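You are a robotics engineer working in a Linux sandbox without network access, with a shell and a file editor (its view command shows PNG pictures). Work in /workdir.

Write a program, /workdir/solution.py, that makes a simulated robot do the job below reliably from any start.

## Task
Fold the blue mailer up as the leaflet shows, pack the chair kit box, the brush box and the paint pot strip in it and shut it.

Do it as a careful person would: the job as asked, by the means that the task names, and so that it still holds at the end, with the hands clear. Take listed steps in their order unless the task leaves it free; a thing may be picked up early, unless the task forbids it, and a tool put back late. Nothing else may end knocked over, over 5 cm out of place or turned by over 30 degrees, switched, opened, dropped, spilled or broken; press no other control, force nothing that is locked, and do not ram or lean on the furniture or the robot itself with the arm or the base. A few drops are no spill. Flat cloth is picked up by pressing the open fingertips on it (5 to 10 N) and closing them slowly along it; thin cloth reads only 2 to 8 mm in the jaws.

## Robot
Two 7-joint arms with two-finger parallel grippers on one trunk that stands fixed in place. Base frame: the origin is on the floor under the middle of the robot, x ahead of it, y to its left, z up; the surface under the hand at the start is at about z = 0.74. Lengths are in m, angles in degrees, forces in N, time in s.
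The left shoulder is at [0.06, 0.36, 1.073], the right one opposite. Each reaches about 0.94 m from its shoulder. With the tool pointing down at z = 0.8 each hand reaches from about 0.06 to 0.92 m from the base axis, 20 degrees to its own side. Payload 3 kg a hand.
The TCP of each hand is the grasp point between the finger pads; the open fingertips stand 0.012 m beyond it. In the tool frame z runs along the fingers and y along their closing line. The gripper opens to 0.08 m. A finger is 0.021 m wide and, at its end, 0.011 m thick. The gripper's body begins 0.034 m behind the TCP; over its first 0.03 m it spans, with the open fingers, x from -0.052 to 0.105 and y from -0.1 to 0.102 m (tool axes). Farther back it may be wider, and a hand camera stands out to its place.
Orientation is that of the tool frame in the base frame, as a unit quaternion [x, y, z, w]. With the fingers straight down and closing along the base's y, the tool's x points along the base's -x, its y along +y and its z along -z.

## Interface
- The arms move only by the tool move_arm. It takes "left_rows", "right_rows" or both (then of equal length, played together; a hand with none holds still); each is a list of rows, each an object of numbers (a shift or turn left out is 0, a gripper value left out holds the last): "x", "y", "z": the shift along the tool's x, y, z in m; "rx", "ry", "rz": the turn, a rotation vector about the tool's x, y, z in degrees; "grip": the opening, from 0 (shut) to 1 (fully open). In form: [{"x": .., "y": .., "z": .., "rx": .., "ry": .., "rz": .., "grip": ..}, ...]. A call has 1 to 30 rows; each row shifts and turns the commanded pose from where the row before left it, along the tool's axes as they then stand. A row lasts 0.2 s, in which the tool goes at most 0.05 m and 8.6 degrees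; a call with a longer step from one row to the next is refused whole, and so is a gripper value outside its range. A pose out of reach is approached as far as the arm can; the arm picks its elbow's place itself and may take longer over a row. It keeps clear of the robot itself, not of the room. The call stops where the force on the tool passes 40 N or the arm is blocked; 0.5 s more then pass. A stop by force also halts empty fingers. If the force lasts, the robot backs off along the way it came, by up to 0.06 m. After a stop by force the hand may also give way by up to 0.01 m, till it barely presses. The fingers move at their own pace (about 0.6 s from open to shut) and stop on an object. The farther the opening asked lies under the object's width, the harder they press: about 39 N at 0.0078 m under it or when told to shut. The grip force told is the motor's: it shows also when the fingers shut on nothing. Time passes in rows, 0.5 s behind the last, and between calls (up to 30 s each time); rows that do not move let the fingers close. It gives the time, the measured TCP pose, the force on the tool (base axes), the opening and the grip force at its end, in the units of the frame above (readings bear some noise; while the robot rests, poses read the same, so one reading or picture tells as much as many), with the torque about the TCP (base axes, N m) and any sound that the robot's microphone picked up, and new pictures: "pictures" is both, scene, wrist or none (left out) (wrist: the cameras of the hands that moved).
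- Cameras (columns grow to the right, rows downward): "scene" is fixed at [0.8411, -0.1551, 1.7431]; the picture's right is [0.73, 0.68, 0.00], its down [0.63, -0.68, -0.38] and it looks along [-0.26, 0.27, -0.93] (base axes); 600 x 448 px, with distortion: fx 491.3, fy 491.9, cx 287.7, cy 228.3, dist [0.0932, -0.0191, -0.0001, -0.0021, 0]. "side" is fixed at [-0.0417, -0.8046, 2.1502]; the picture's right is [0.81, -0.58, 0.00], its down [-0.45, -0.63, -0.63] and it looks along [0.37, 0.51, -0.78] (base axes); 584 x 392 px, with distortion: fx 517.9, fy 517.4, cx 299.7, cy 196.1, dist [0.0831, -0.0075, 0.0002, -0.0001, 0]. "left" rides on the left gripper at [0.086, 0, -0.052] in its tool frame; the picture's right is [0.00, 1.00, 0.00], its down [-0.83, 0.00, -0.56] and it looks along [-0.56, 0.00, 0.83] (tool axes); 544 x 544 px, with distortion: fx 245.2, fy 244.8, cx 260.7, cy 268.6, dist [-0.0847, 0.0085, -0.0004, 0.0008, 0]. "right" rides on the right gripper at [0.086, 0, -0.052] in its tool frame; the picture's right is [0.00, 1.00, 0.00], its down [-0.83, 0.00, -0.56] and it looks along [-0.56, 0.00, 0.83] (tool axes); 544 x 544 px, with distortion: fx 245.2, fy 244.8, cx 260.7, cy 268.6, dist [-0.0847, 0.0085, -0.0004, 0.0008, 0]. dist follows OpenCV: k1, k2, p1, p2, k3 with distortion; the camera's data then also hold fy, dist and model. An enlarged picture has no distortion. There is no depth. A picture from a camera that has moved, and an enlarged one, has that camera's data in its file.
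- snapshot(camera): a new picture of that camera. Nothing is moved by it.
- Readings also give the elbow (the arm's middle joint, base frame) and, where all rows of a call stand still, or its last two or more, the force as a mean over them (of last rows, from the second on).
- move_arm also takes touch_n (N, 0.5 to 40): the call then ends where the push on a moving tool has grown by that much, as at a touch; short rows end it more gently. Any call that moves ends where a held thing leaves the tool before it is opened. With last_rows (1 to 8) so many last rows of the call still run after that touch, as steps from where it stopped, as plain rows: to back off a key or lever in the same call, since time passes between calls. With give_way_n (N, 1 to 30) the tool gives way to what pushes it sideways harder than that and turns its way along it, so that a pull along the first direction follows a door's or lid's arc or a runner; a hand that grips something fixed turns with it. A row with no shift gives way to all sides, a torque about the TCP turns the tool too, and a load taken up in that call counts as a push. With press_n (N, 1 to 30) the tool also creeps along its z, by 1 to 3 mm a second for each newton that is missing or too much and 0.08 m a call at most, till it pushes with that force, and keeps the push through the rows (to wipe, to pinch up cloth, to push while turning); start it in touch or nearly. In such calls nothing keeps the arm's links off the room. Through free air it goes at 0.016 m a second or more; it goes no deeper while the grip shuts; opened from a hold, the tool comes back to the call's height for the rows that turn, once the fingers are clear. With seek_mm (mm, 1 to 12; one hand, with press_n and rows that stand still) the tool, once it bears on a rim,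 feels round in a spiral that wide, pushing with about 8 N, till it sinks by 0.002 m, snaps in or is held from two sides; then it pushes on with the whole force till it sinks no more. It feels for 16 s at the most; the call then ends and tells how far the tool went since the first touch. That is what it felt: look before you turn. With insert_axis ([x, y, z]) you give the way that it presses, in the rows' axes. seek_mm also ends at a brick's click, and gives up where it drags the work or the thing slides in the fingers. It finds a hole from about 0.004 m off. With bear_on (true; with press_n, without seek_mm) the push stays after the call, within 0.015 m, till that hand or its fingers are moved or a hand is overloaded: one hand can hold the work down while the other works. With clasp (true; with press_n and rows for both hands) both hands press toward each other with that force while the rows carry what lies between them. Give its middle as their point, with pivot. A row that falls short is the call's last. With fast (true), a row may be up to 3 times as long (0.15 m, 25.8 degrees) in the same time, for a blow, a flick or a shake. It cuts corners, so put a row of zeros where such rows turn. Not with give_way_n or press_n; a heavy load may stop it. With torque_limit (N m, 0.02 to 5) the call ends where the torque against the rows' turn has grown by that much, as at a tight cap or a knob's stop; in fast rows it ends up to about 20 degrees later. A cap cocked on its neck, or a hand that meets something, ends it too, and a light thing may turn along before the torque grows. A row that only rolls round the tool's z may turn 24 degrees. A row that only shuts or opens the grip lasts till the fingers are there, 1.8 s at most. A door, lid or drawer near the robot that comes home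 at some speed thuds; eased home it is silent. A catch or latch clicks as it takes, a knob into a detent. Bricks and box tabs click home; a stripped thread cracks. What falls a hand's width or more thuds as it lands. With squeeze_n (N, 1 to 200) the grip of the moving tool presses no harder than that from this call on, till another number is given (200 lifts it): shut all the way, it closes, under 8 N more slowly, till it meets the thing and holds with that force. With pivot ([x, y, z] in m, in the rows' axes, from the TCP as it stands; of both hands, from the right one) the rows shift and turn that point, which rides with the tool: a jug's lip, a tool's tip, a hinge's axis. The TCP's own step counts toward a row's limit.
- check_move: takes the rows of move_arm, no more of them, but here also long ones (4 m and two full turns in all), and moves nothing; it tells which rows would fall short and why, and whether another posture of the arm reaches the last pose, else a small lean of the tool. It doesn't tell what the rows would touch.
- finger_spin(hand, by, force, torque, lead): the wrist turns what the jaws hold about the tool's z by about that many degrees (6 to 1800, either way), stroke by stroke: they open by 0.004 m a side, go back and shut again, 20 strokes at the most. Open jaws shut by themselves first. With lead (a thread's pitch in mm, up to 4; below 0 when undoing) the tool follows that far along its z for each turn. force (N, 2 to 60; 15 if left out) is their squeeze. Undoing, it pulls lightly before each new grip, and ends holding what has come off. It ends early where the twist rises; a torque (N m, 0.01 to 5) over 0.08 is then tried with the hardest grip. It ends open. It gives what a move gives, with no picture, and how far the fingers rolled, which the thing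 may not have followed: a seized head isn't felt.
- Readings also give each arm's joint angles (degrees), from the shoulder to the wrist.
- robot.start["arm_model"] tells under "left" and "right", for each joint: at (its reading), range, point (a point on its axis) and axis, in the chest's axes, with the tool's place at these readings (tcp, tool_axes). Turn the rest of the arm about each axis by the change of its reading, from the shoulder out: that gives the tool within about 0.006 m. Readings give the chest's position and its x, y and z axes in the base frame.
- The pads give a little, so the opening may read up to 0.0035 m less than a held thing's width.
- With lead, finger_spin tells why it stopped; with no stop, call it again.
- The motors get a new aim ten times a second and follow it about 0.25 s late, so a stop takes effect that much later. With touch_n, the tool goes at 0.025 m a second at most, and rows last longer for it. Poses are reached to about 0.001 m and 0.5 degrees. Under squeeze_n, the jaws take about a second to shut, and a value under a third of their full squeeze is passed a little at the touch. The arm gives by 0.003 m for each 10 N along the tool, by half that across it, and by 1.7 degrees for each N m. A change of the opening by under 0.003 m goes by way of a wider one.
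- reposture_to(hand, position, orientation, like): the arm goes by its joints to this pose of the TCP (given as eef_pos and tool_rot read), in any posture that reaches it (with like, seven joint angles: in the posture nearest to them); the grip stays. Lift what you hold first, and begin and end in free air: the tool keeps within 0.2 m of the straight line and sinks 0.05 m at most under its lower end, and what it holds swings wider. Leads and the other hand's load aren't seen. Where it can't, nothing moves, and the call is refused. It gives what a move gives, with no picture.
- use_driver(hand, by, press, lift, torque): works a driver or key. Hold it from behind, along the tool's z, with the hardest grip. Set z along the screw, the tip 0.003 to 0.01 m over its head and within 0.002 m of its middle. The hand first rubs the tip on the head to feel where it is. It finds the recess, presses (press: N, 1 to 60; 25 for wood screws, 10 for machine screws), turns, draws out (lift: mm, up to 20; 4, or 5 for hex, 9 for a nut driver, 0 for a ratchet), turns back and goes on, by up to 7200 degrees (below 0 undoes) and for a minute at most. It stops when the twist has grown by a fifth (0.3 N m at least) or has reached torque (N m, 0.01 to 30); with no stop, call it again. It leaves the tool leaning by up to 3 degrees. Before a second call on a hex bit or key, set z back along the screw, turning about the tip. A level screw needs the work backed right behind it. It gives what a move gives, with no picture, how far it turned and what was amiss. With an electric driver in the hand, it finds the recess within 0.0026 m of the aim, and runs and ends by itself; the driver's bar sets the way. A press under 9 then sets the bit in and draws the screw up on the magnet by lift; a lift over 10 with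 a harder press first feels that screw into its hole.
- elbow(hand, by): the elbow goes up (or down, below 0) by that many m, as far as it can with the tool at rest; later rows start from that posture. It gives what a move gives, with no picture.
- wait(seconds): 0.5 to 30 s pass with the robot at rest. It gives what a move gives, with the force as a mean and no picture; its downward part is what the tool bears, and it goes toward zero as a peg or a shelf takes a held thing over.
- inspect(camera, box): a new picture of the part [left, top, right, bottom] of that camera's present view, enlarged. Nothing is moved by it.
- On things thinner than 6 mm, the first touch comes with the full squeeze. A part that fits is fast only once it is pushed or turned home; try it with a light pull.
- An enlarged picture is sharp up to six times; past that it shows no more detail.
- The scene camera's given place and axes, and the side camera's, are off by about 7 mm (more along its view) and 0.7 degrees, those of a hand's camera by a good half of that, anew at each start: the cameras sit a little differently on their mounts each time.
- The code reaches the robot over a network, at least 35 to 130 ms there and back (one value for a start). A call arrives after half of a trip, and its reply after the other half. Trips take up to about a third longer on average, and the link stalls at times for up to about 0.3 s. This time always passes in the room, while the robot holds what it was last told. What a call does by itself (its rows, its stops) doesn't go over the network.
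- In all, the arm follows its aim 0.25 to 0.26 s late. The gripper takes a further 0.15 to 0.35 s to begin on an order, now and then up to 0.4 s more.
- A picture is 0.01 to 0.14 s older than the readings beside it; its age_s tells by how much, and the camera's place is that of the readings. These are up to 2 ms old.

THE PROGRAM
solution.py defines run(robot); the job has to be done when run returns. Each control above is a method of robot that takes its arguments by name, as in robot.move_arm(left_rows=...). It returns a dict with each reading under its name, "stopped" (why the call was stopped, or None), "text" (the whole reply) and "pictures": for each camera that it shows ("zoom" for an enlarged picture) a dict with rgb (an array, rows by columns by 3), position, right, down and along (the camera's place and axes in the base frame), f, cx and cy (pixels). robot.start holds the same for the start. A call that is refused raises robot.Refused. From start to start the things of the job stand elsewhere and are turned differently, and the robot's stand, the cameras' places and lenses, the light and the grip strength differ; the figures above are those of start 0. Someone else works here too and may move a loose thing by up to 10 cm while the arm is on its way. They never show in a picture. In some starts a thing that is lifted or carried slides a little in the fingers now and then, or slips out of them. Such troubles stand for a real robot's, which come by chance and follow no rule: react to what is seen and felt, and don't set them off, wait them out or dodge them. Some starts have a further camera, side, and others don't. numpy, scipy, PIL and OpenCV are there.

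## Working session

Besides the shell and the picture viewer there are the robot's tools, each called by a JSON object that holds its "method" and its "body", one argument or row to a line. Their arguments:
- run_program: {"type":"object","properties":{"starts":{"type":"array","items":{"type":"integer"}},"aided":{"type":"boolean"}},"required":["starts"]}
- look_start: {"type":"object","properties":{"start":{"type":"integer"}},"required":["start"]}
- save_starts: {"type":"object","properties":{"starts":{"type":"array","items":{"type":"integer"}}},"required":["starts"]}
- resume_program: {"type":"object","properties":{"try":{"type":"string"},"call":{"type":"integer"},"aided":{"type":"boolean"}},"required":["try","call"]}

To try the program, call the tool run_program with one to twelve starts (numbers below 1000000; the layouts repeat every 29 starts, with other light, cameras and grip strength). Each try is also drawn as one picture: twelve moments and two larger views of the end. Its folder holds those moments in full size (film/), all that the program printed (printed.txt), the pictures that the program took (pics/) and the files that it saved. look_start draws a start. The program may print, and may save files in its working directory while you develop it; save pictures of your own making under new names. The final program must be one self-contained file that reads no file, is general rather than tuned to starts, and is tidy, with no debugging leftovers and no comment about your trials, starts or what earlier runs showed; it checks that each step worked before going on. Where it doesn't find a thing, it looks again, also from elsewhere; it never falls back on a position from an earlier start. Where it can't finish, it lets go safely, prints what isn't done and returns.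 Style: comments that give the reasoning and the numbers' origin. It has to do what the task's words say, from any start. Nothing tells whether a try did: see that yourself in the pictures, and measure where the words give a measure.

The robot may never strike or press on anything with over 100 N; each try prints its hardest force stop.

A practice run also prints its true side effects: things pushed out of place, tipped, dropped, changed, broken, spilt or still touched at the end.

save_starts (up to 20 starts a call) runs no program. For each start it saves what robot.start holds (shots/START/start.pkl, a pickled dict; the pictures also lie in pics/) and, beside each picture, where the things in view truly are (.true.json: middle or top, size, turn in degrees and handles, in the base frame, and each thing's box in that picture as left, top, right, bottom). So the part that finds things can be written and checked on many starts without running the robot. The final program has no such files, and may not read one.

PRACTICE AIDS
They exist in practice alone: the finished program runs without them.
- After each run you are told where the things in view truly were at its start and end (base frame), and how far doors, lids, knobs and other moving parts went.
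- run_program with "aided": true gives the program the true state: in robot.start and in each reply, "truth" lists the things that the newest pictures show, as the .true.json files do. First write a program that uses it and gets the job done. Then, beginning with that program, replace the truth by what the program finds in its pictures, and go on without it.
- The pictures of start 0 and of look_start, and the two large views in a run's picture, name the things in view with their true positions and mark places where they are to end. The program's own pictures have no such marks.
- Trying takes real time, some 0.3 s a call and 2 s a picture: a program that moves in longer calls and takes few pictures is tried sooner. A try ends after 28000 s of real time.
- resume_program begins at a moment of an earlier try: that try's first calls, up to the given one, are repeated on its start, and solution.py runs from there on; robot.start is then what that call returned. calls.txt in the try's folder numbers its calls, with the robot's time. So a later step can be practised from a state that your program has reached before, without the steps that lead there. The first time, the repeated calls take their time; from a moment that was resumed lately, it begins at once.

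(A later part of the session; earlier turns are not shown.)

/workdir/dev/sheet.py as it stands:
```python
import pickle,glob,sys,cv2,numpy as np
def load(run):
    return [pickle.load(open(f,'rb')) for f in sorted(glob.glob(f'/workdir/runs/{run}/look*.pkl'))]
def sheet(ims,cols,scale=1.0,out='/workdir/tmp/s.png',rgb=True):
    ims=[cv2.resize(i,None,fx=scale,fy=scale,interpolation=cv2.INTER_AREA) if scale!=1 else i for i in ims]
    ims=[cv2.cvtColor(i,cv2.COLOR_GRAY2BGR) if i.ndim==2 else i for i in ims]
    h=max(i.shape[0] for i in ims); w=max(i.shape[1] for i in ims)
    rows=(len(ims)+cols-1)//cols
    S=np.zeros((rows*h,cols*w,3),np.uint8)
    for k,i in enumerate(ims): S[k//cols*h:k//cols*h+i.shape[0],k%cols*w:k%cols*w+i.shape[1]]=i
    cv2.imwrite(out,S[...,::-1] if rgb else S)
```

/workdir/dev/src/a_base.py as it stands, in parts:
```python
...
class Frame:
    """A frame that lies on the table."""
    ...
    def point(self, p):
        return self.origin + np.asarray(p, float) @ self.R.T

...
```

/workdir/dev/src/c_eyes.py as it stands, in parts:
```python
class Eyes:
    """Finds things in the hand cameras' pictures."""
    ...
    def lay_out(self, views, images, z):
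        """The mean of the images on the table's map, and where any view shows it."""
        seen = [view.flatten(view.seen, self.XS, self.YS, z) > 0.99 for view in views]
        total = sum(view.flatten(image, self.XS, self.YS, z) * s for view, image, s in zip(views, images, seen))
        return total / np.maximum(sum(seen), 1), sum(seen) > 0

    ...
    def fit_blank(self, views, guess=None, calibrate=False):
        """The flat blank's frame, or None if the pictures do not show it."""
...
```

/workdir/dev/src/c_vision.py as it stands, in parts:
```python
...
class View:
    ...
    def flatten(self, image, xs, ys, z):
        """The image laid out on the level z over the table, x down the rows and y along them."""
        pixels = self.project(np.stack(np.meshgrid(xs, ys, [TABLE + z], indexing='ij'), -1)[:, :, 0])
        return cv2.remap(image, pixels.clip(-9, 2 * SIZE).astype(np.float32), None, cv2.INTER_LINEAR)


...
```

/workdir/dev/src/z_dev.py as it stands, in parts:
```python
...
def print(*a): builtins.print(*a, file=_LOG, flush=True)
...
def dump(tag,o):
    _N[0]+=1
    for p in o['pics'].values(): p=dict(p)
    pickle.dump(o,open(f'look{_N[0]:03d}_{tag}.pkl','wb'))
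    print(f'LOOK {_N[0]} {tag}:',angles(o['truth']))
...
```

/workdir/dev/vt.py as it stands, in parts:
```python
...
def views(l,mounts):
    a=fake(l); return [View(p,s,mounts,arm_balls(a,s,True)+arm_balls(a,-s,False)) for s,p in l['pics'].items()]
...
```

```bash
cd /workdir; cat dev/src/c_vision.py dev/src/c_eyes.py
```

```text
# ------------------------------------------------------------------------------------ seeing

CAMERA_AT, CAMERA_ALONG = np.array([86.0, 0.0, -52.0]), unit((-0.563, 0.0, 0.826))     # in the tool frame
SIZE = 680           # of a picture once its lens distortion is taken out
BLUE = 0.22          # (b - r) / (b + r) is about 0.45 on the card and under 0.1 on table, board and hands


def camera_pose(eye, target):
    """The hand's pose for a level picture from the eye toward the target, the fingers hanging down."""
    along = unit(target - eye)
    R = axes(along, np.cross(Z, along)) @ axes(CAMERA_ALONG, Y).T
    return Pose(eye - R @ CAMERA_AT, R)


def viewpoint(side, target, azimuth, distance, height):
    """A camera pose round the target, drawn toward the shoulder as far as the arm's reach needs."""
    for pull in range(0, 400, 15):
        eye = target + (*(distance * np.array(cs(azimuth))), height)
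        eye[:2] += pull * unit(SHOULDER[side] - eye[:2])
        pose = camera_pose(eye, target + 0.25 * height * Z)
        if np.linalg.norm(pose.back(WRIST).p[:2] - SHOULDER[side]) < REACH - 40:
            break
    return pose


def arm_balls(arms, side, own):
    """Balls (x, y, z, radius) that cover the fingers, and of the other arm all up to its elbow."""
    hand, gap = arms.measured(side), arms.gap(side)
    balls = [(0, way * (gap / 2 + y), z, r) for way in (-1, 1) for y, z, r in ((5, 3, 15), (9, -12, 15), (15, -27, 17))]
    if not own:
        balls += [(0, y, -62, 42) for y in (-70, -35, 0, 35, 70)] + [(0, 0, z, 58) for z in (-95, -145, -200)]
        balls += [(60, 0, -80, 30), (95, 0, -62, 30)]
    balls = [(*(hand.p + hand.R @ ball[:3]), ball[3]) for ball in balls]
    elbow = 1000 * np.array(arms.reading[NAME[side] + '_elbow'])
    return balls + ([] if own else [(*p, 80) for p in np.linspace(hand.back(WRIST).p, elbow, 7)])


def sample(image, pixels, border=0.0):
    return ndimage.map_coordinates(image, [pixels[..., 1], pixels[..., 0]], order=1, cval=border)


class View:
    """A hand camera's picture, straightened and with the table's colour taken for white."""

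    def __init__(self, picture, side, mounts, balls):
        self.side, self.mounts, self.f = side, mounts, picture['f']
        self.given = 1000 * np.array(picture['position']), np.array([picture[k] for k in ('right', 'down', 'along')])
        lens = np.array([[self.f, 0, picture['cx']], [0, picture.get('fy', self.f), picture['cy']], [0, 0, 1]])
        plain = np.array([[self.f, 0, SIZE / 2], [0, self.f, SIZE / 2], [0, 0, 1]])
        maps = cv2.initUndistortRectifyMap(lens, np.array(picture.get('dist', [0.0] * 5)), None, plain,
                                           (SIZE, SIZE), cv2.CV_32FC1)
        rgb = np.asarray(picture['rgb'], np.float32)
        seen = cv2.erode(cv2.remap(np.ones(rgb.shape[:2], np.uint8), *maps, cv2.INTER_NEAREST), np.ones((7, 7)))
        seen[int(SIZE / 2 + 0.68 * self.f):] = 0         # the hand's own body
        for *centre, radius in balls:
            p = self.local(np.array(centre))
            if p[2] > max(0.5 * radius, 0.4 * np.linalg.norm(p)):
                cv2.circle(seen, tuple(map(int, self.project(np.array(centre)))),
                           int(self.f * radius * np.linalg.norm(p) / p[2] ** 2), 0, -1)
        self.seen = seen.astype(np.float32)
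        rgb = cv2.GaussianBlur(cv2.remap(rgb, *maps, cv2.INTER_CUBIC), (0, 0), 0.6).clip(0)
        pixels = rgb[seen > 0]
        pixels = pixels[(pixels.max(1) < 250) & (pixels.min(1) > 0.7 * pixels.max(1))]
        self.rgb = rgb / np.median(pixels[pixels.min(1) >= np.median(pixels.min(1))], axis=0)
        self.chroma = self.rgb[..., 2] - self.rgb[..., 0]
        self.blue = self.chroma / (self.rgb[..., 2] + self.rgb[..., 0] + 0.06)

    def camera(self, mount=None):
        """Place and axes (as rows), put right by the error of the mount: a shift and a turn."""
        mount = self.mounts[self.side] if mount is None else mount
        place, rows = self.given
        return place + mount[:3] @ rows, cv2.Rodrigues(np.radians(mount[3:]))[0] @ rows

    def local(self, points, mount=None):
        place, rows = self.camera(mount)
        return (points - place) @ rows.T

    def project(self, points, mount=None):
        p = self.local(points, mount)
        return SIZE / 2 + self.f * p[..., :2] / np.maximum(p[..., 2:], 1.0)

    def flatten(self, image, xs, ys, z):
        """The image laid out on the level z over the table, x down the rows and y along them."""
        pixels = self.project(np.stack(np.meshgrid(xs, ys, [TABLE + z], indexing='ij'), -1)[:, :, 0])
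        return cv2.remap(image, pixels.clip(-9, 2 * SIZE).astype(np.float32), None, cv2.INTER_LINEAR)


class Card:
    """The jointed model of the mailer.  A state is (x, y, yaw) and then each crease's angle."""

    def __init__(self):
        self.names = list(PANELS)
        self.corners = np.zeros((len(PANELS), 10, 3))
        self.walls = np.zeros((len(PANELS), 10, 3))      # each outline as half planes
        rim = []
        for k, (_, _, _, outline) in enumerate(PANELS.values()):
            outline = np.array(outline, float)
            self.corners[k, :, :2] = outline[np.minimum(np.arange(10), len(outline) - 1)]
            for j, (a, b) in enumerate(zip(outline, np.roll(outline, -1, axis=0))):
                out = unit((b[1] - a[1], a[0] - b[0]))
                out *= np.sign(out @ (a - outline.mean(0)))
                self.walls[k, j] = (*out, -out @ a)
                count = max(1, round(np.linalg.norm(b - a) / 6))
                rim += [(k, *(a + (b - a) * (i + 0.5) / count), 0, *out, 0) for i in range(count)]
        rim = np.array(rim)
        rim = rim[~((abs(rim[:, 1]) < 16) & (rim[:, 2] < -110))]         # the thumb notch
        self.owner, self.rim, self.out = rim[:, 0].astype(int), rim[:, 1:4], rim[:, 4:]
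        beyond = np.c_[(self.rim + 0.8 * self.out)[:, :2], np.ones(len(rim))]
        self.creased = ((self.walls @ beyond.T).max(1) <= 0).any(0)
        self.rim += self.creased[:, None] * self.out     # a fold bulges past its crease

    def panels(self, state):
        """Axes and origin of the flat blank's frame as each panel carries it."""
        Rs, origins = [rot(Z, state[2])], [np.array([state[0], state[1], TABLE + HALF_CARD])]
        for (parent, way, crease, _), angle in zip(list(PANELS.values())[1:], state[3:]):
            R, origin = Rs[self.names.index(parent)], origins[self.names.index(parent)]
            Rs.append(R @ cv2.Rodrigues(np.radians(angle) * np.array([way[1], -way[0], 0.0]))[0])
            origins.append(origin + (R - Rs[-1]) @ (crease * way))
        return np.array(Rs), np.array(origins)

    def points(self, panels, which, local):
        Rs, origins = panels
        return np.einsum('nij,nj->ni', Rs[self.owner[which]], local) + origins[self.owner[which]]

    def crossings(self, panels, eye, points):
        """For each panel and point, the share of the way at which the line of sight meets the panel."""
        Rs, origins = panels
        start, way = np.einsum('kij,ki->kj', Rs, eye - origins), (points - eye) @ Rs
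        share = -start[:, None, 2] / (way[..., 2] + 1e-9)
        spot = start[:, None] + share[..., None] * way
        spot[..., 2] = 1
        return np.where(((spot @ self.walls.transpose(0, 2, 1)).max(2) <= 0) & (share > 0), share, np.inf)

    def edges(self, view, state):
        """Rim points where blue should end in this view: at a brown cut edge, or before the background.

        Gives their numbers, their places on the panels, their pixels and the way out of the blue.
        """
        panels, eye, every = self.panels(state), view.camera()[0], np.arange(len(self.rim))
        Rs = panels[0][self.owner]
        to_eye = np.einsum('nij,ni->nj', Rs, eye - self.points(panels, every, self.rim))
        distance = np.linalg.norm(to_eye, axis=1)
        facing, cut = to_eye[:, 2] / distance, (to_eye * self.out).sum(1) / distance
        local = self.rim + np.sign(facing)[:, None] * HALF_CARD * Z
        points, past = self.points(panels, every, local), self.points(panels, every, local + 3 * self.out)
        before, behind = self.crossings(panels, eye, points), self.crossings(panels, eye, past)
        before[self.owner, every] = behind[self.owner, every] = np.inf
        pixels = view.project(points)
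        along = view.project(self.points(panels, every, local + np.cross(self.out, Z))) - pixels
        way = along[:, ::-1] * (1, -1) / (np.linalg.norm(along, axis=1)[:, None] + 1e-9)
        way *= np.sign(((view.project(past) - pixels) * way).sum(1))[:, None]
        good = (before.min(0) > 1 - 1 / distance) & (abs(facing) > 0.12) & (sample(view.seen, pixels) > 0.99)
        good &= np.isinf(behind.min(0)) | (~self.creased & (cut > 0.3) & (behind.min(0) > 1 + 4 / distance))
        return every[good], local[good], pixels[good], way[good]

    def cover(self, view, state):
        """The pixels that the card covers."""
        Rs, origins = self.panels(state)
        mask = np.zeros((SIZE, SIZE), np.uint8)
        for outline in view.project(self.corners @ Rs.transpose(0, 2, 1) + origins[:, None]):
            cv2.fillConvexPoly(mask, (outline.clip(-4000, 4000) * 8).astype(np.int32), 1, shift=3)
        return mask > 0


def find_edges(view, pixels, way, band):
    """How far along each way the blue ends, within the band; and whether it does."""
    steps = np.arange(-band - 2, band + 2.1, 0.5)
    line = pixels[:, None] + steps[:, None] * way[:, None]
    chroma, blue, seen = (sample(image, line) for image in (view.chroma, view.blue, view.seen))
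    drop = (chroma[:, 2:-6] - chroma[:, 6:-2]) / np.maximum(chroma[:, :-8], 0.08)
    fall = chroma[:, 2:-6] - chroma[:, 6:-2]
    peak = (fall >= chroma[:, 1:-7] - chroma[:, 5:-3]) & (fall > chroma[:, 3:-5] - chroma[:, 7:-1])
    edge = peak & (drop > 0.25) & (blue[:, :-8] > BLUE) & (seen[:, 8:] > 0.99)
    edge &= np.minimum(blue[:, 6:-2], blue[:, 8:]) < 0.7 * blue[:, :-8]
    nearest = np.where(edge, abs(steps[4:-4]), np.inf).argmin(1)
    rows = np.arange(len(pixels))
    a, b, c = (chroma[rows, nearest + 2 + k] - chroma[rows, nearest + 6 + k] for k in (-1, 0, 1))
    return steps[4 + nearest] + np.clip(0.25 * (c - a) / np.maximum(2 * b - a - c, 1e-9), -0.5, 0.5), edge.any(1)


class Eyes:
    """Finds things in the hand cameras' pictures."""

    XS, YS, CELL = np.arange(200.0, 1150.0, 4.0), np.arange(-700.0, 800.0, 4.0), 4.0     # the map of the table

    def __init__(self, arms):
        self.arms, self.card = arms, Card()
        self.mounts = {side: np.zeros(6) for side in NAME}

    def shoot(self, sides):
        arms = self.arms
        return [View(arms.call('snapshot', camera=NAME[side])['pictures'][NAME[side]], side, self.mounts,
                     arm_balls(arms, side, True) + arm_balls(arms, -side, False)) for side in sides]

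    # ------------------------------------------------------------------- fitting the model

    def matches(self, views, state, band):
        """For each view: rim points, their places, the way across the edge and where the edge was found."""
        found = []
        for view in views:
            which, local, pixels, way = self.card.edges(view, state)
            offset, ok = find_edges(view, pixels, way, band)
            found.append((which[ok], local[ok], way[ok], ((pixels * way).sum(1) + offset)[ok]))
        return found

    def misses(self, views, found, state, mounts):
        panels = self.card.panels(state)
        return np.concatenate([(view.project(self.card.points(panels, which, local), mounts[view.side]) * way).sum(1) - at
                               for view, (which, local, way, at) in zip(views, found)])

    def settle(self, views, state, prior, spread, bands, calibrate=False):
        """Gauss-Newton steps that lay the model's edges on the pictures', searching ever nearer.

        Only numbers with a spread are moved.  With calibrate the cameras' mounts are fitted too.
        """
        count = len(state)
        guess = np.r_[state, self.mounts[LEFT], self.mounts[RIGHT]]
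        prior = np.r_[prior, np.zeros(12)]
        spread = np.r_[spread, np.tile([3, 3, 3, 0.4, 0.4, 0.4], 2) * calibrate]     # as the robot's description says
        free = np.flatnonzero(spread)

        def misses(v):
            return self.misses(views, found, v[:count], {LEFT: v[count:count + 6], RIGHT: v[count + 6:]})

        for band in bands:
            found = self.matches(views, guess[:count], band)
            miss = misses(guess)
            slopes = np.array([(misses(guess + 0.1 * (np.arange(len(guess)) == k)) - miss) / 0.1 for k in free]).T
            step, noise = np.zeros(len(free)), band / 2
            for _ in range(3):       # strays are weighed down
                weight = 1 / (noise ** 2 + 4 * (miss + slopes @ step) ** 2)
                step = -np.linalg.solve(slopes.T @ (weight[:, None] * slopes) + np.diag(spread[free] ** -2.0),
                                        slopes.T @ (weight * miss) + (guess - prior)[free] / spread[free] ** 2)
            guess[free] += step
            self.mounts.update({LEFT: guess[count:count + 6].copy(), RIGHT: guess[count + 6:].copy()})
        return guess[:count]

    def merit(self, views, state):
        """How well the state explains the pictures, and the share of its edges that are found."""
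        merit, hits = 0.0, []
        for view in views:
            cover = self.card.cover(view, state)
            merit += (view.seen[cover] * np.sign(view.blue[cover] - BLUE)).sum() / 40
            _, _, pixels, way = self.card.edges(view, state)
            hits += list(find_edges(view, pixels, way, 1.5)[1])
        return merit + 2 * sum(hits) - len(hits), sum(hits) / max(len(hits), 40)

    # ----------------------------------------------------------------------- the flat blank

    def lay_out(self, views, images, z):
        """The mean of the images on the table's map, and where any view shows it."""
        seen = [view.flatten(view.seen, self.XS, self.YS, z) > 0.99 for view in views]
        total = sum(view.flatten(image, self.XS, self.YS, z) * s for view, image, s in zip(views, images, seen))
        return total / np.maximum(sum(seen), 1), sum(seen) > 0

    def search_blank(self, views):
        """Tries the blank's shape at every place and turn on the map."""
        blue, _ = self.lay_out(views, [np.sign(view.blue - BLUE) for view in views], 3)
        best, half = (-np.inf,), 80
        blue = np.pad(blue.astype(np.float32), half)
        for yaw in range(0, 360, 4):
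            shape = np.zeros((2 * half + 1,) * 2, np.uint8)
            for outline in (self.card.corners - MIDDLE) @ rot(Z, yaw).T / self.CELL + half:
                cv2.fillConvexPoly(shape, outline[:, 1::-1].round().astype(np.int32), 1)
            score = cv2.matchTemplate(blue, 2.0 * shape.astype(np.float32) - cv2.dilate(shape, np.ones((13, 13))), cv2.TM_CCORR)
            i, j = np.unravel_index(score.argmax(), score.shape)
            best = max(best, (score[i, j], self.XS[i], self.YS[j], yaw))
        return about_middle(*best[1:])

    def fit_blank(self, views, guess=None, calibrate=False):
        """The flat blank's frame, or None if the pictures do not show it."""
        spread = np.r_[50, 50, 20, np.zeros(len(FLAT))]
        for frame in ([guess] if guess else []) + [None]:
            frame = frame or self.search_blank(views)
            state = np.r_[frame.x, frame.y, frame.yaw, np.zeros(len(FLAT))]
            state = self.settle(views, state, state, spread, (12, 8, 6, 6) + (4, 2, 1.5, 1.5), calibrate)
            if self.merit(views, state)[1] > 0.7:
                return Frame(state[0], state[1], wrap(state[2]))
        return None
```

```bash
cd /workdir; cat dev/src/c_truth.py dev/src/z_dev.py dev/vt.py dev/lg dev/pics dev/src/m.py
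```

```text
CAMERA_AT, CAMERA_ALONG = np.array([86.0, 0.0, -52.0]), unit((-0.563, 0.0, 0.8264))
def camera_pose(eye, target):
    along = unit(target - eye)
    R = axes(along, np.cross(Z, along)) @ axes(CAMERA_ALONG, Y).T
    return Pose(eye - R @ CAMERA_AT, R)
def view(side, target, azimuth, distance, height):
    way = np.array([*cs(azimuth), 0])
    for pull in range(0, 400, 15):
        eye = target + distance * way + height * Z
        eye[:2] += pull * unit(SHOULDER[side] - eye[:2])
        pose = camera_pose(eye, target + 0.25 * height * Z)
        if np.linalg.norm(pose.back(207).p - (*SHOULDER[side], 333)) < REACH - 30: break
    return pose
class Eyes:
    def __init__(s,arms): s.arms=arms; s.T={}
    def shoot(s,sides,tag,*more):
        pics={}; T={}
        for side in sides:
            r=s.arms.call('snapshot',camera=NAME[side]); T.update(things(r))
            if 'pictures' in r: pics[side]=r['pictures'][NAME[side]]
        s.T.update(T)
        if pics: dump(tag,dict(pics=pics,truth=T,reading={k:v for k,v in s.arms.reading.items() if k.startswith(('left_','right_'))},more=more))
        return T
    def thing(s,n): t=s.T[n]; return Frame(t['centre'][0]*1000,t['centre'][1]*1000,t['yaw'])
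    def survey(s):
        a=s.arms; D=axes(-Z,Y)
        a.together({LEFT:[Pose((500,230,350),D,80)],RIGHT:[Pose((500,-170,350),D,80)]},frame=ROOM); s.shoot(NAME,'survey')
        B=s.thing('blue mailer'); c=ROOM.local(B.point(MIDDLE))
        for (al,ar),h in(((100,-150),330),((155,-85),270)):
            a.together({LEFT:[view(LEFT,c,al,230,h)],RIGHT:[view(RIGHT,c,ar,230,600-h)]},frame=ROOM); s.shoot(NAME,'calib')
        b=s.thing('brush box'); m=s.T['blue mailer']['centre']
        E=EDGES[min(EDGES,key=lambda k:np.hypot(k[0]-m[0],k[1]-m[1]))]
        return E,b,s.thing('blue mailer')
    def blank_still_at(s,B):
        s.shoot(NAME,'hover'); N=s.thing('blue mailer'); return np.linalg.norm(N.origin-B.origin)<4
    def find_blank(s,B):
        c=ROOM.local(B.point(MIDDLE)); s.arms.together({LEFT:[view(LEFT,c,130,230,300)],RIGHT:[view(RIGHT,c,-130,230,300)]},frame=ROOM)
        s.shoot(NAME,'blank'); return s.thing('blue mailer')
    def fit_box(s,sides,box,fold,loose):
        T=s.shoot(sides,'box',(box.x,box.y,box.yaw),dict(fold),loose); fold=dict(fold)
        for n in fold:
            t=T.get('blue mailer '+n) or (n=='tuck flap' and T.get('blue mailer tuck'))
            if t: fold[n]=t['now']
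        return s.thing('blue mailer'),fold
    def things(s): return {n:(s.thing(n),s.T[n]['centre'][2]*1000-TABLE+8) for n in THINGS if s.T[n]['centre'][2]>0.755 and np.linalg.norm(s.arms.frame.local(s.thing(n).origin))>90}
    def find_things(s,board):
        s.arms.go(RIGHT,view(RIGHT,ROOM.local(board.origin),-150,110,290).opened(80),frame=ROOM); s.shoot([RIGHT],'things'); return s.things()
    def refit_things(s,things): s.shoot([RIGHT],'thing'); return s.things()

# ---- development wrapper
import pickle, sys, builtins, traceback, os
np.set_printoptions(precision=1, suppress=True, linewidth=160)
REAL = 'S' not in globals() and 'Sim' not in globals()
_LOG = open('log.txt', 'w') if REAL else sys.stdout
def print(*a): builtins.print(*a, file=_LOG, flush=True)
EDGES={(0.581, 0.227): 400, (0.521, 0.128): 350, (0.526, 0.245): 400, (0.542, 0.123): 450, (0.549, 0.13): 400, (0.578, 0.139): 450, (0.583, 0.299): 400, (0.52, 0.065): 400, (0.461, 0.179): 350, (0.628, 0.235): 500, (0.528, 0.199): 400, (0.726, 0.341): 500, (0.711, 0.182): 450, (0.499, 0.171): 400, (0.608, 0.362): 450, (0.586, 0.059): 450, (0.524, 0.085): 400, (0.55, 0.222): 350, (0.619, 0.184): 450, (0.53, 0.23): 400, (0.672, 0.232): 450, (0.45, 0.166): 350, (0.531, 0.167): 400, (0.553, 0.151): 400, (0.649, 0.098): 400, (0.596, 0.073): 450, (0.544, 0.089): 450, (0.776, 0.199): 550, (0.635, 0.223): 450}
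def things(r):
    t=r.get('truth',[])
    if isinstance(t,dict): t=t.get('things',t)
    return {x['name']:x for x in t}
def angles(t):
    o=' '.join(''.join(w[0] for w in n.split()[2:]).upper()+f"={x['now']:.0f}" for n,x in sorted(t.items()) if 'now' in x and abs(x['now'])>2.5)
    if 'blue mailer' in t: m=t['blue mailer']; o+=f" | {m['centre'][0]*1000:.0f} {m['centre'][1]*1000:.0f} {m['yaw']}"+(f" tilt {m['tilt']}" if m['tilt']>1 else '')
    return o
_N=[0]
def dump(tag,o):
    _N[0]+=1
    for p in o['pics'].values(): p=dict(p)
    pickle.dump(o,open(f'look{_N[0]:03d}_{tag}.pkl','wb'))
    print(f'LOOK {_N[0]} {tag}:',angles(o['truth']))
_call=Arms.call; _C=[0]
def call(s,control,**kw):
    if REAL and _J: _ST[_C[0]]=pickle.dumps(enc(_J[0])); pickle.dump((_C[0],_ST[_C[0]]),_SF); _SF.flush()
    _C[0]+=1
    f=sys._getframe(1); chain=[]
    while f:
        if isinstance(f.f_locals.get('self'),Job) and f.f_code.co_name[0]!='<': chain.append(f'{f.f_code.co_name}')
        f=f.f_back
    r=_call(s,control,**kw)
    if control!='snapshot':
        o=f"#{_C[0]} {chain[0] if chain else ''}"
        for k in NAME:
            n=NAME[k]
            if n+'_rows' in kw or kw.get('hand')==n: o+=f" {n[0].upper()}{np.round(s.pose(k).p,1).tolist()} F{np.round(s.force(k)).astype(int).tolist()} g{s.gap(k):.1f} q{np.round(r[n+'_joint angles']).astype(int).tolist()}".replace(', ',',')
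        print(o)
        x=' | '.join(l for l in r['text'].split('\n') if l and not l.startswith(('time','left_','right_','chest','left joints allow','right joints allow','stops so far')))
        if x: print('  !!',x[:400])
        if not REAL: print('       ',s.robot.report())
    return r
Arms.call=call
_J=[]; _ST={}; _SF=open('states.pkl','wb') if REAL else None
SKIP=('robot','reading','views','T','distances')
def enc(o,top=None):
    if type(o).__name__ in('Job','Arms','Eyes','Pose','Frame','Pinch','Card'):
        return ('__o',type(o).__name__,{k:enc(v) for k,v in o.__dict__.items() if k not in SKIP and not callable(v) and not(k=='arms' and type(o).__name__!='Job')})
    if isinstance(o,dict): return {k:enc(v) for k,v in o.items()}
    if type(o) in(list,tuple): return type(o)(enc(v) for v in o)
    return o
def dec(o,into=None):
    if type(o) is tuple and len(o)==3 and isinstance(o[0],str) and o[0]=='__o':
        n=into if into is not None else object.__new__(globals()[o[1]])
        for k,v in o[2].items(): setattr(n,k,dec(v,getattr(n,k,None) if k in('arms','eyes') else None))
        return n
    if isinstance(o,dict): return {k:dec(v) for k,v in o.items()}
    if type(o) in(list,tuple): return type(o)(dec(v) for v in o)
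    return o
def restore(job,run,n):
    f=open(f'/workdir/runs/{run}/states.pkl','rb')
    while True:
        k,b=pickle.load(f)
        if k==n: dec(pickle.loads(b),job); _C[0]=n; return
def see(job,tag='',cam='side'):
    r=job.arms.call('snapshot',camera=cam); print('SEE',tag,angles(things(r)))
def run(robot):
    job=Job(robot); _J.append(job)
    try: MAIN(job)
    except Exception:
        e=sys.exc_info(); print('FAIL',repr(e[1]),[(f.name,f.lineno) for f in traceback.extract_tb(e[2])][2:])
        if REAL: print('END',angles(things(robot.snapshot(camera='side'))))
def MAIN(job): job.work()
import sys,time,types; sys.path.insert(0,'/workdir/dev')
from sheet import *
for f in 'a_base b_card c_vision c_eyes d_plan e_job'.split(): exec(compile(open(f'/workdir/dev/src/{f}.py').read(),f,'exec'))
np.set_printoptions(precision=1, suppress=True, linewidth=200)
import json
def fake(l):
    a=Arms.__new__(Arms); a.frame=ROOM
    if 'reading' in l: a.reading=l['reading']
    else:
        a.reading={}
        for k,(p,R,g) in l['hands'].items():
            n=NAME[k]; a.reading.update({n+'_eef_pos':p/1000,n+'_tool_rot':Rotation.from_matrix(R).as_quat(),n+'_finger_gap':g/1000,n+'_elbow':(0.2,-k*0.3,1.38)})
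    return a
def views(l,mounts):
    a=fake(l); return [View(p,s,mounts,arm_balls(a,s,True)+arm_balls(a,-s,False)) for s,p in l['pics'].items()]
def true_frame(T):
    m=T['blue mailer']; A=[];B=[]
    return np.array([m['centre'][0]*1000,m['centre'][1]*1000,m['yaw']])
def true_flat(T):
    # frame of the flat blank from the middles of its panels
    C={'':(0,0),' front wall':(0,-84.25),' back wall':(0,85.05),' lid':(0,168.35),' left outer wall':(-121.75,0),' right outer wall':(121.75,0),' left wall top':(-158.75,0),' right wall top':(158.75,0)}
    A=np.array([c for n,c in C.items() if 'blue mailer'+n in T]); B=np.array([T['blue mailer'+n]['centre'][:2] for n in C if 'blue mailer'+n in T])*1000
    a=(A-A.mean(0))@[1,1j]; b=(B-B.mean(0))@[1,1j]; y=np.angle((b*a.conj()).sum()); o=B.mean(0)@[1,1j]-A.mean(0)@[1,1j]*np.exp(1j*y)
    return np.array([o.real,o.imag,np.degrees(y)])
def draw(card,v,state,crop=True,zoom=1):
    im=(v.rgb*190*(0.5+0.5*v.seen[...,None])).clip(0,255).astype(np.uint8); im=cv2.resize(im,None,fx=zoom,fy=zoom,interpolation=cv2.INTER_CUBIC)
    w,l,px,way=card.edges(v,state); t,ok=find_edges(v,px,way,2)
    for p,o in zip(px,ok): cv2.circle(im,tuple(((p+0.5)*zoom-0.5).round().astype(int).tolist()),1,(0,255,0) if o else (255,0,0),-1)
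    return im[60*zoom:520*zoom,110*zoom:570*zoom].copy() if crop else im
exec(sys.stdin.read())
#!/bin/bash
d=$(ls -d /workdir/runs/* | tail -${1:-1} | head -1); echo $d; sed -E 's/ [A-Z]+=-?[01]( |$)/ /g; s/ [A-Z]+=-?[01]( |$)/ /g' $d/log.txt | cut -c1-${2:-200}
#!/usr/bin/env python3
# pics camera cols scale [crop l t r b] : sheet of the last run's pictures
import sys,glob,os; sys.path.insert(0,'/workdir/dev')
from sheet import *
d=os.environ.get('RUN') and '/workdir/runs/'+os.environ['RUN'] or sorted(glob.glob('/workdir/runs/*'))[-1]
F=[f for f in sorted(glob.glob(f'{d}/pics/*_{sys.argv[1]}.png')) if '/000_' not in f]
if os.environ.get('SEL'): F=eval('F['+os.environ['SEL']+']')
c=list(map(int,sys.argv[4:8])); I=[cv2.imread(f) for f in F]
if c: I=[i[c[1]:c[3],c[0]:c[2]] for i in I]
sheet(I,int(sys.argv[2]),float(sys.argv[3]),rgb=False); print([os.path.basename(f) for f in F])

def MAIN(job):
    a=job.arms; a.frame=Frame(548,128,-91); job.pinch=Pinch(LEFT); job.fold.update({'back wall':62,'lid':-46,'front wall':90})
    go=a.go
    def slow(side,*poses,**k):
        if len(poses)<20: return go(side,*poses,**k)
        for i,j in ((0,4),(4,8),(8,10),(10,12),(12,14),(14,17),(17,99)):
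            go(side,*poses[i:j],**k); see(job,j); see(job,j,'right')
    a.go=slow
    job.fold_ear(RIGHT,BACK)
```

```bash
cd /workdir; cat dev/lay.py | head -40; ls shots | head -40 | tr '\n' ' '; cat dev/sheet.py; ls runs/058_start27 2>/dev/null; ls runs | tail -28 | tr '\n' ' '
```

```text
import json,os,glob
def truth(k):
    T={}
    for f in glob.glob(f'/workdir/shots/{k}/pics/*true.json'): T.update({t['name']:t for t in json.load(open(f))['things']})
    return T
0 1 10 11 12 13 14 15 16 17 18 19 2 20 21 22 23 24 25 26 27 28 3 4 5 6 7 8 9 import pickle,glob,sys,cv2,numpy as np
def load(run):
    return [pickle.load(open(f,'rb')) for f in sorted(glob.glob(f'/workdir/runs/{run}/look*.pkl'))]
def sheet(ims,cols,scale=1.0,out='/workdir/tmp/s.png',rgb=True):
    ims=[cv2.resize(i,None,fx=scale,fy=scale,interpolation=cv2.INTER_AREA) if scale!=1 else i for i in ims]
    ims=[cv2.cvtColor(i,cv2.COLOR_GRAY2BGR) if i.ndim==2 else i for i in ims]
    h=max(i.shape[0] for i in ims); w=max(i.shape[1] for i in ims)
    rows=(len(ims)+cols-1)//cols
    S=np.zeros((rows*h,cols*w,3),np.uint8)
    for k,i in enumerate(ims): S[k//cols*h:k//cols*h+i.shape[0],k%cols*w:k%cols*w+i.shape[1]]=i
    cv2.imwrite(out,S[...,::-1] if rgb else S)
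calls.txt
film
film.png
log.txt
look001_survey.pkl
look002_calib.pkl
look003_calib.pkl
pics
printed.txt
solution.py
052_start25 053_start25 054_start25 055_start25 056_start25 057_start25 058_start0 058_start1 058_start11 058_start12 058_start14 058_start17 058_start20 058_start24 058_start27 058_start6 058_start8 058_start9 059_start25 059_start27 059_start6 060_start20 060_start25 060_start27 060_start6 060_start8 061_start25 062_start25 
```

```bash
cd /workdir; python3 dev/vt.py <<'E'
out=[]; M={}
for k in (0,1,6,8,9,11,12,14,17,20,24,27):
    L=load(f'058_start{k}'); e=Eyes(None); V=[v for l in L for v in views(l,e.mounts)]
    f=e.fit_blank(V,None,True); M[k]=(dict(e.mounts),(f.x,f.y,f.yaw))
    im=np.stack([e.lay_out(V[:2],[v.rgb[...,c] for v in V[:2]],0)[0] for c in range(3)],-1)
    im=(im*200).clip(0,255).astype(np.uint8)[::-1,::-1].copy(); cv2.putText(im,str(k),(5,20),0,0.7,(255,0,0),2); out.append(im)
pickle.dump(M,open('tmp/mounts.pkl','wb'))
sheet(out,4,1.0)
E
```

```text
(no output)
```

View /workdir/tmp/s.png

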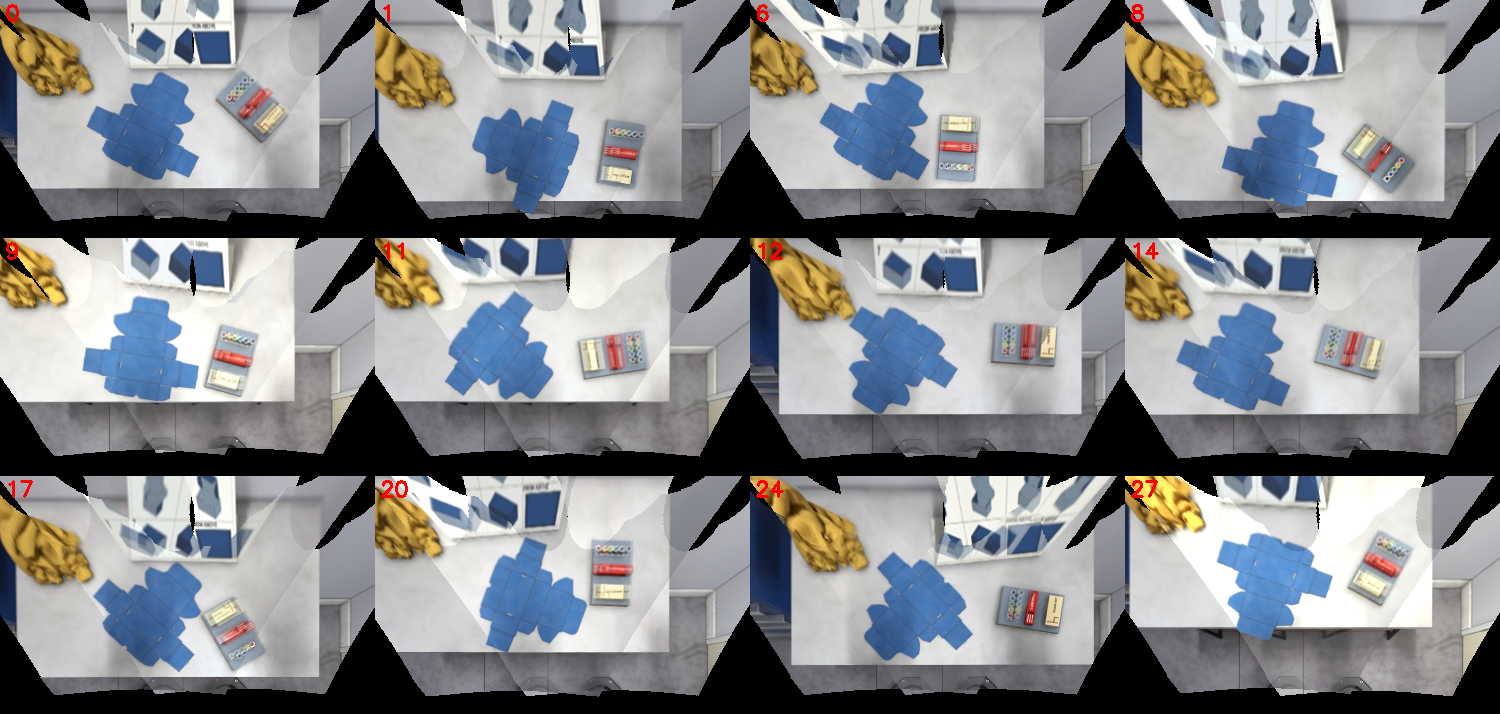

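```bash
cd /workdir; cat > tmp/add.py <<'E'

    # --------------------------------------------------------------------------- the table

    def find_table_edge(self, views):
        """The x at which the bright table top begins: the farthest strong step that runs along y."""
        xs, ys, found = np.arange(250.0, 680.0), np.arange(-350.0, 550.0, 5.0), []
        for view in views:
            light = np.log(view.flatten(view.rgb.min(2), xs, ys, 0) + 0.05)
            plain = view.flatten(view.seen * (view.blue < BLUE), xs, ys, 0) > 0.99
            usable = plain[6:] & plain[:-6]
            step = ((light[6:] - light[:-6]).clip(-0.5, 0.5) * usable).sum(1) / np.maximum(usable.sum(1), 40)
            if step.max() > 0.2:
                last = np.flatnonzero(step > 0.5 * step.max())[-1]
                near = slice(max(last - 7, 0), last + 2)
                found.append(np.average(xs[3:-3][near], weights=step[near].clip(0) ** 2))
        return found

    def find_obstacles(self, views, blank, edge):
        """Whatever on the table is coloured or has sharp edges, apart from the blank."""
        busy = []
        for view in views:
            light = np.log(view.rgb.mean(2) + 0.05)
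            busy.append(((ndimage.gaussian_gradient_magnitude(light, 1.0) > 0.03)
                         | (np.ptp(view.rgb, axis=2) > 0.2 * view.rgb.max(2))).astype(np.float32))
        share, seen = self.lay_out(views, busy, 0)
        taken = (share > 0.45) & (self.XS[:, None] > edge + 10)
        card = np.zeros(taken.shape, np.uint8)
        for outline in (blank.point(self.card.corners)[..., :2] - (self.XS[0], self.YS[0])) / self.CELL:
            cv2.fillConvexPoly(card, outline[:, ::-1].round().astype(np.int32), 1)
        taken &= ~ndimage.binary_dilation(card, iterations=4)
        blobs, count = ndimage.label(ndimage.binary_closing(taken, iterations=2))
        taken = (np.bincount(blobs.ravel()) > 40)[blobs] & (blobs > 0)
        return ndimage.binary_fill_holes(taken), seen
E
cat tmp/add.py >> dev/src/c_eyes.py
python3 dev/vt.py <<'E'
out=[]; M=pickle.load(open('tmp/mounts.pkl','rb'))
ED={**{k:350 for k in (1,8,17,21)},**{k:400 for k in (0,6,24)},**{k:450 for k in (12,14,20)},9:500,11:500,27:550}
for k in M:
    L=load(f'058_start{k}'); e=Eyes(None); e.mounts.update(M[k][0]); V=[v for l in L for v in views(l,e.mounts)]
    f=e.find_table_edge(V); print(k,ED[k],np.array(f))
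    t,seen=e.find_obstacles(V,Frame(*M[k][1]),np.median(f))
    im=np.stack([e.lay_out(V,[v.rgb[...,c] for v in V],0)[0] for c in range(3)],-1)
    im=(im*200).clip(0,255).astype(np.uint8); im[t&~ndimage.binary_erosion(t)]=(255,0,255); im[t,1]//=2; im=im[::-1,::-1].copy(); cv2.putText(im,str(k),(5,20),0,0.7,(255,0,0),2); out.append(im)
sheet(out,4,1.0)
E
```

```text
0 400 [396.8 396.1 397.1 396.1 396.9 396. ]
1 350 [345.2 345.5 345.9 344.6 344.5 345.4]
6 400 [395.6 395.4 395.7 395.4 395.9 395. ]
8 350 [346.7 345.7 346.3 344.5 344.4 345.6]
9 500 [494.5 494.2 496.1 494.4 494.3 495.4]
11 500 [495.4 494.4 496.3 495.7 495.7 495.8]
12 450 [444.5 444.9 445.  445.6 445.4 445.8]
14 450 [444.4 445.3 445.5 445.4 445.2 445.8]
17 350 [345.5 346.  345.5 345.4 345.4 345.7]
20 450 [444.8 444.2 445.4 445.3 445.3 444.6]
24 400 [394.2 395.  393.9 394.7 394.3 394.4]
27 550 [543.7 543.6 544.6 544.5 544.2 545.2]
```

View /workdir/tmp/s.png

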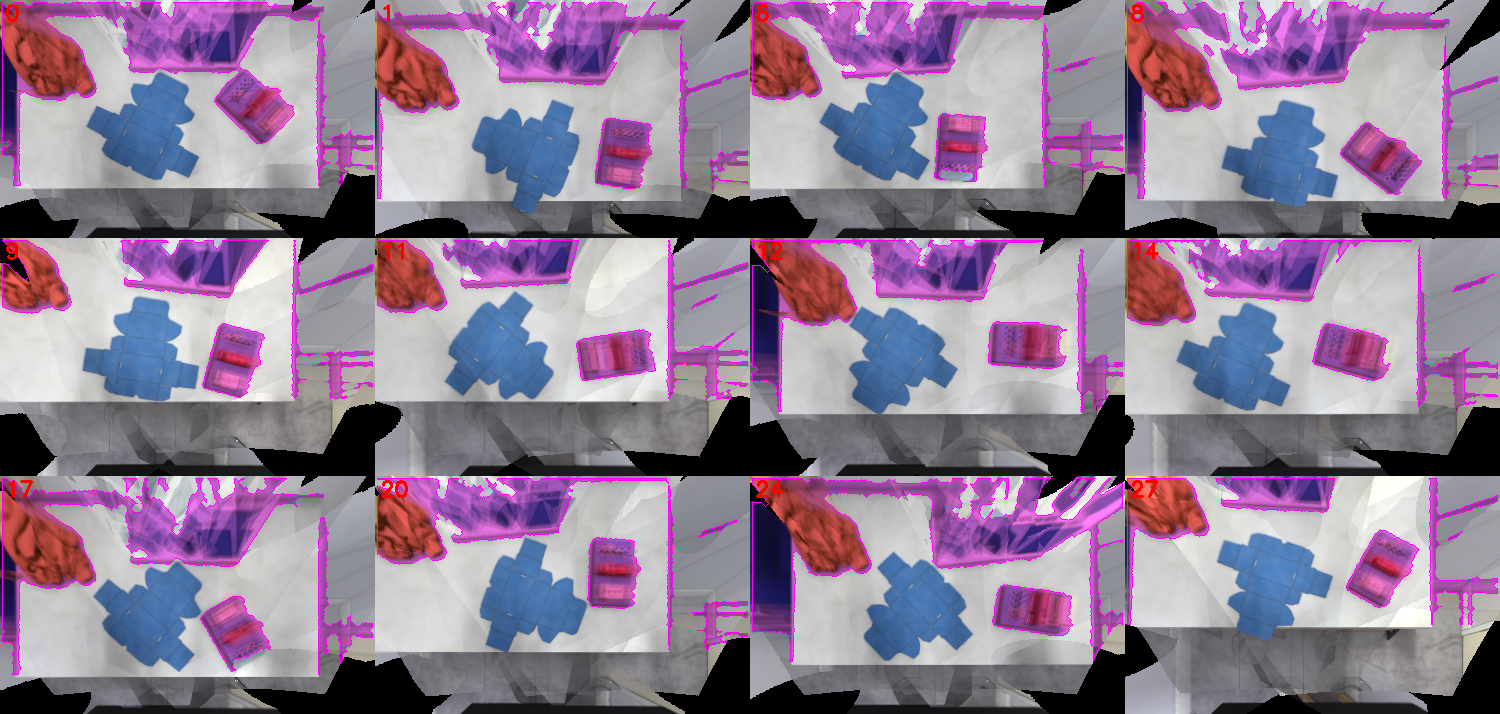

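```bash
cd /workdir; grep -n -E "take_tuck|FAIL|!!|LOOK" runs/060_start6/log.txt | cut -c1-190 | tail -32; echo; grep -n -E "take_tuck|FAIL|!!" runs/059_start6/log.txt | cut -c1-220 | tail -12
```

```text
2:LOOK 1 survey:  | 583 299 -120.0
4:LOOK 2 calib:  | 583 299 -120.0
6:LOOK 3 calib:  | 583 299 -120.0
9:LOOK 4 hover:  | 583 299 -120.0
20:LOOK 5 blank:  | 487 300 -91.0
50:LOOK 6 box: BW=50 FW=79 | 545 301 -90.0
51:#56 take_tuck L[-170.2,159.8,216.3] F[0,1,0] g80.0 q[-25,56,-6,72,75,115,88]
52:#57 take_tuck L[-60.6,189.5,165.0] F[0,0,0] g80.0 q[-17,58,-3,75,79,105,85]
53:#58 take_tuck L[-60.1,189.7,166.0] F[0,1,1] g2.1 q[-17,58,-3,75,79,105,85]
60:LOOK 7 box: BW=62 FW=79 L=-46 | 546 301 -90.0
80:LOOK 8 box: FW=82 LFE=-8 RFE=-8 | 547 302 -89.0
94:LOOK 9 box: BW=50 FW=90 LFE=-8 RBE=80 RFE=84 | 548 302 -89.0
114:LOOK 10 box: LFE=-8 RBE=80 RFE=84 RIW=15 ROW=43 RWT=34 | 548 192 -90.0
115:#122 take_tuck L[-172.8,185.2,150.0] F[0,-1,0] g79.9 q[-164,-83,117,72,134,138,91]
116:#123 take_tuck L[-61.3,225.5,95.5] F[0,1,-1] g79.9 q[-159,-84,126,67,136,122,97]
117:#124 take_tuck L[-61.2,225.6,95.8] F[-1,0,0] g2.2 q[-159,-84,126,67,136,122,97]
120:LOOK 11 box: BW=91 FW=82 LFE=-8 L=-30 RBE=86 RIW=15 TF=81 | 539 190 -90.0
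122:  !! stopped in row 22 (right hand): the force on the tool passed its limit at 40 N (the readings are from after the stop); the commanded pose is now the measured one
123:FAIL Trouble('stopped in row 22 (right hand): the force on the tool passed its limit at 40 N (the readings are from after the stop); the commanded pose is now the measured one') [('work'

49:#54 take_tuck L[-200,162,213] F[0,0,-1] g80.1 q[-28,59,-5,66,74,116,91]
50:#55 take_tuck L[-60,192,163] F[-1,0,0] g80.1 q[-17,58,-2,75,78,104,86]
51:#56 take_tuck L[-60,193,163] F[0,-1,0] g2.2 q[-17,58,-2,75,78,104,86]
113:#120 take_tuck L[-202,189,146] F[0,0,0] g80.1 q[-31,86,5,29,69,118,100]
114:#121 take_tuck L[-138,224,99] F[1,0,-1] g80.1 q[-26,91,8,26,71,109,106]
115:  !! left hand out of reach, approached as far as the arm can: row 5 (row 5: the arm is stretched; short by 0.012 m and 0.0 degrees)
124:    self.take_tuck(-side)
126:  File "solution.py", line 688, in take_tuck
```

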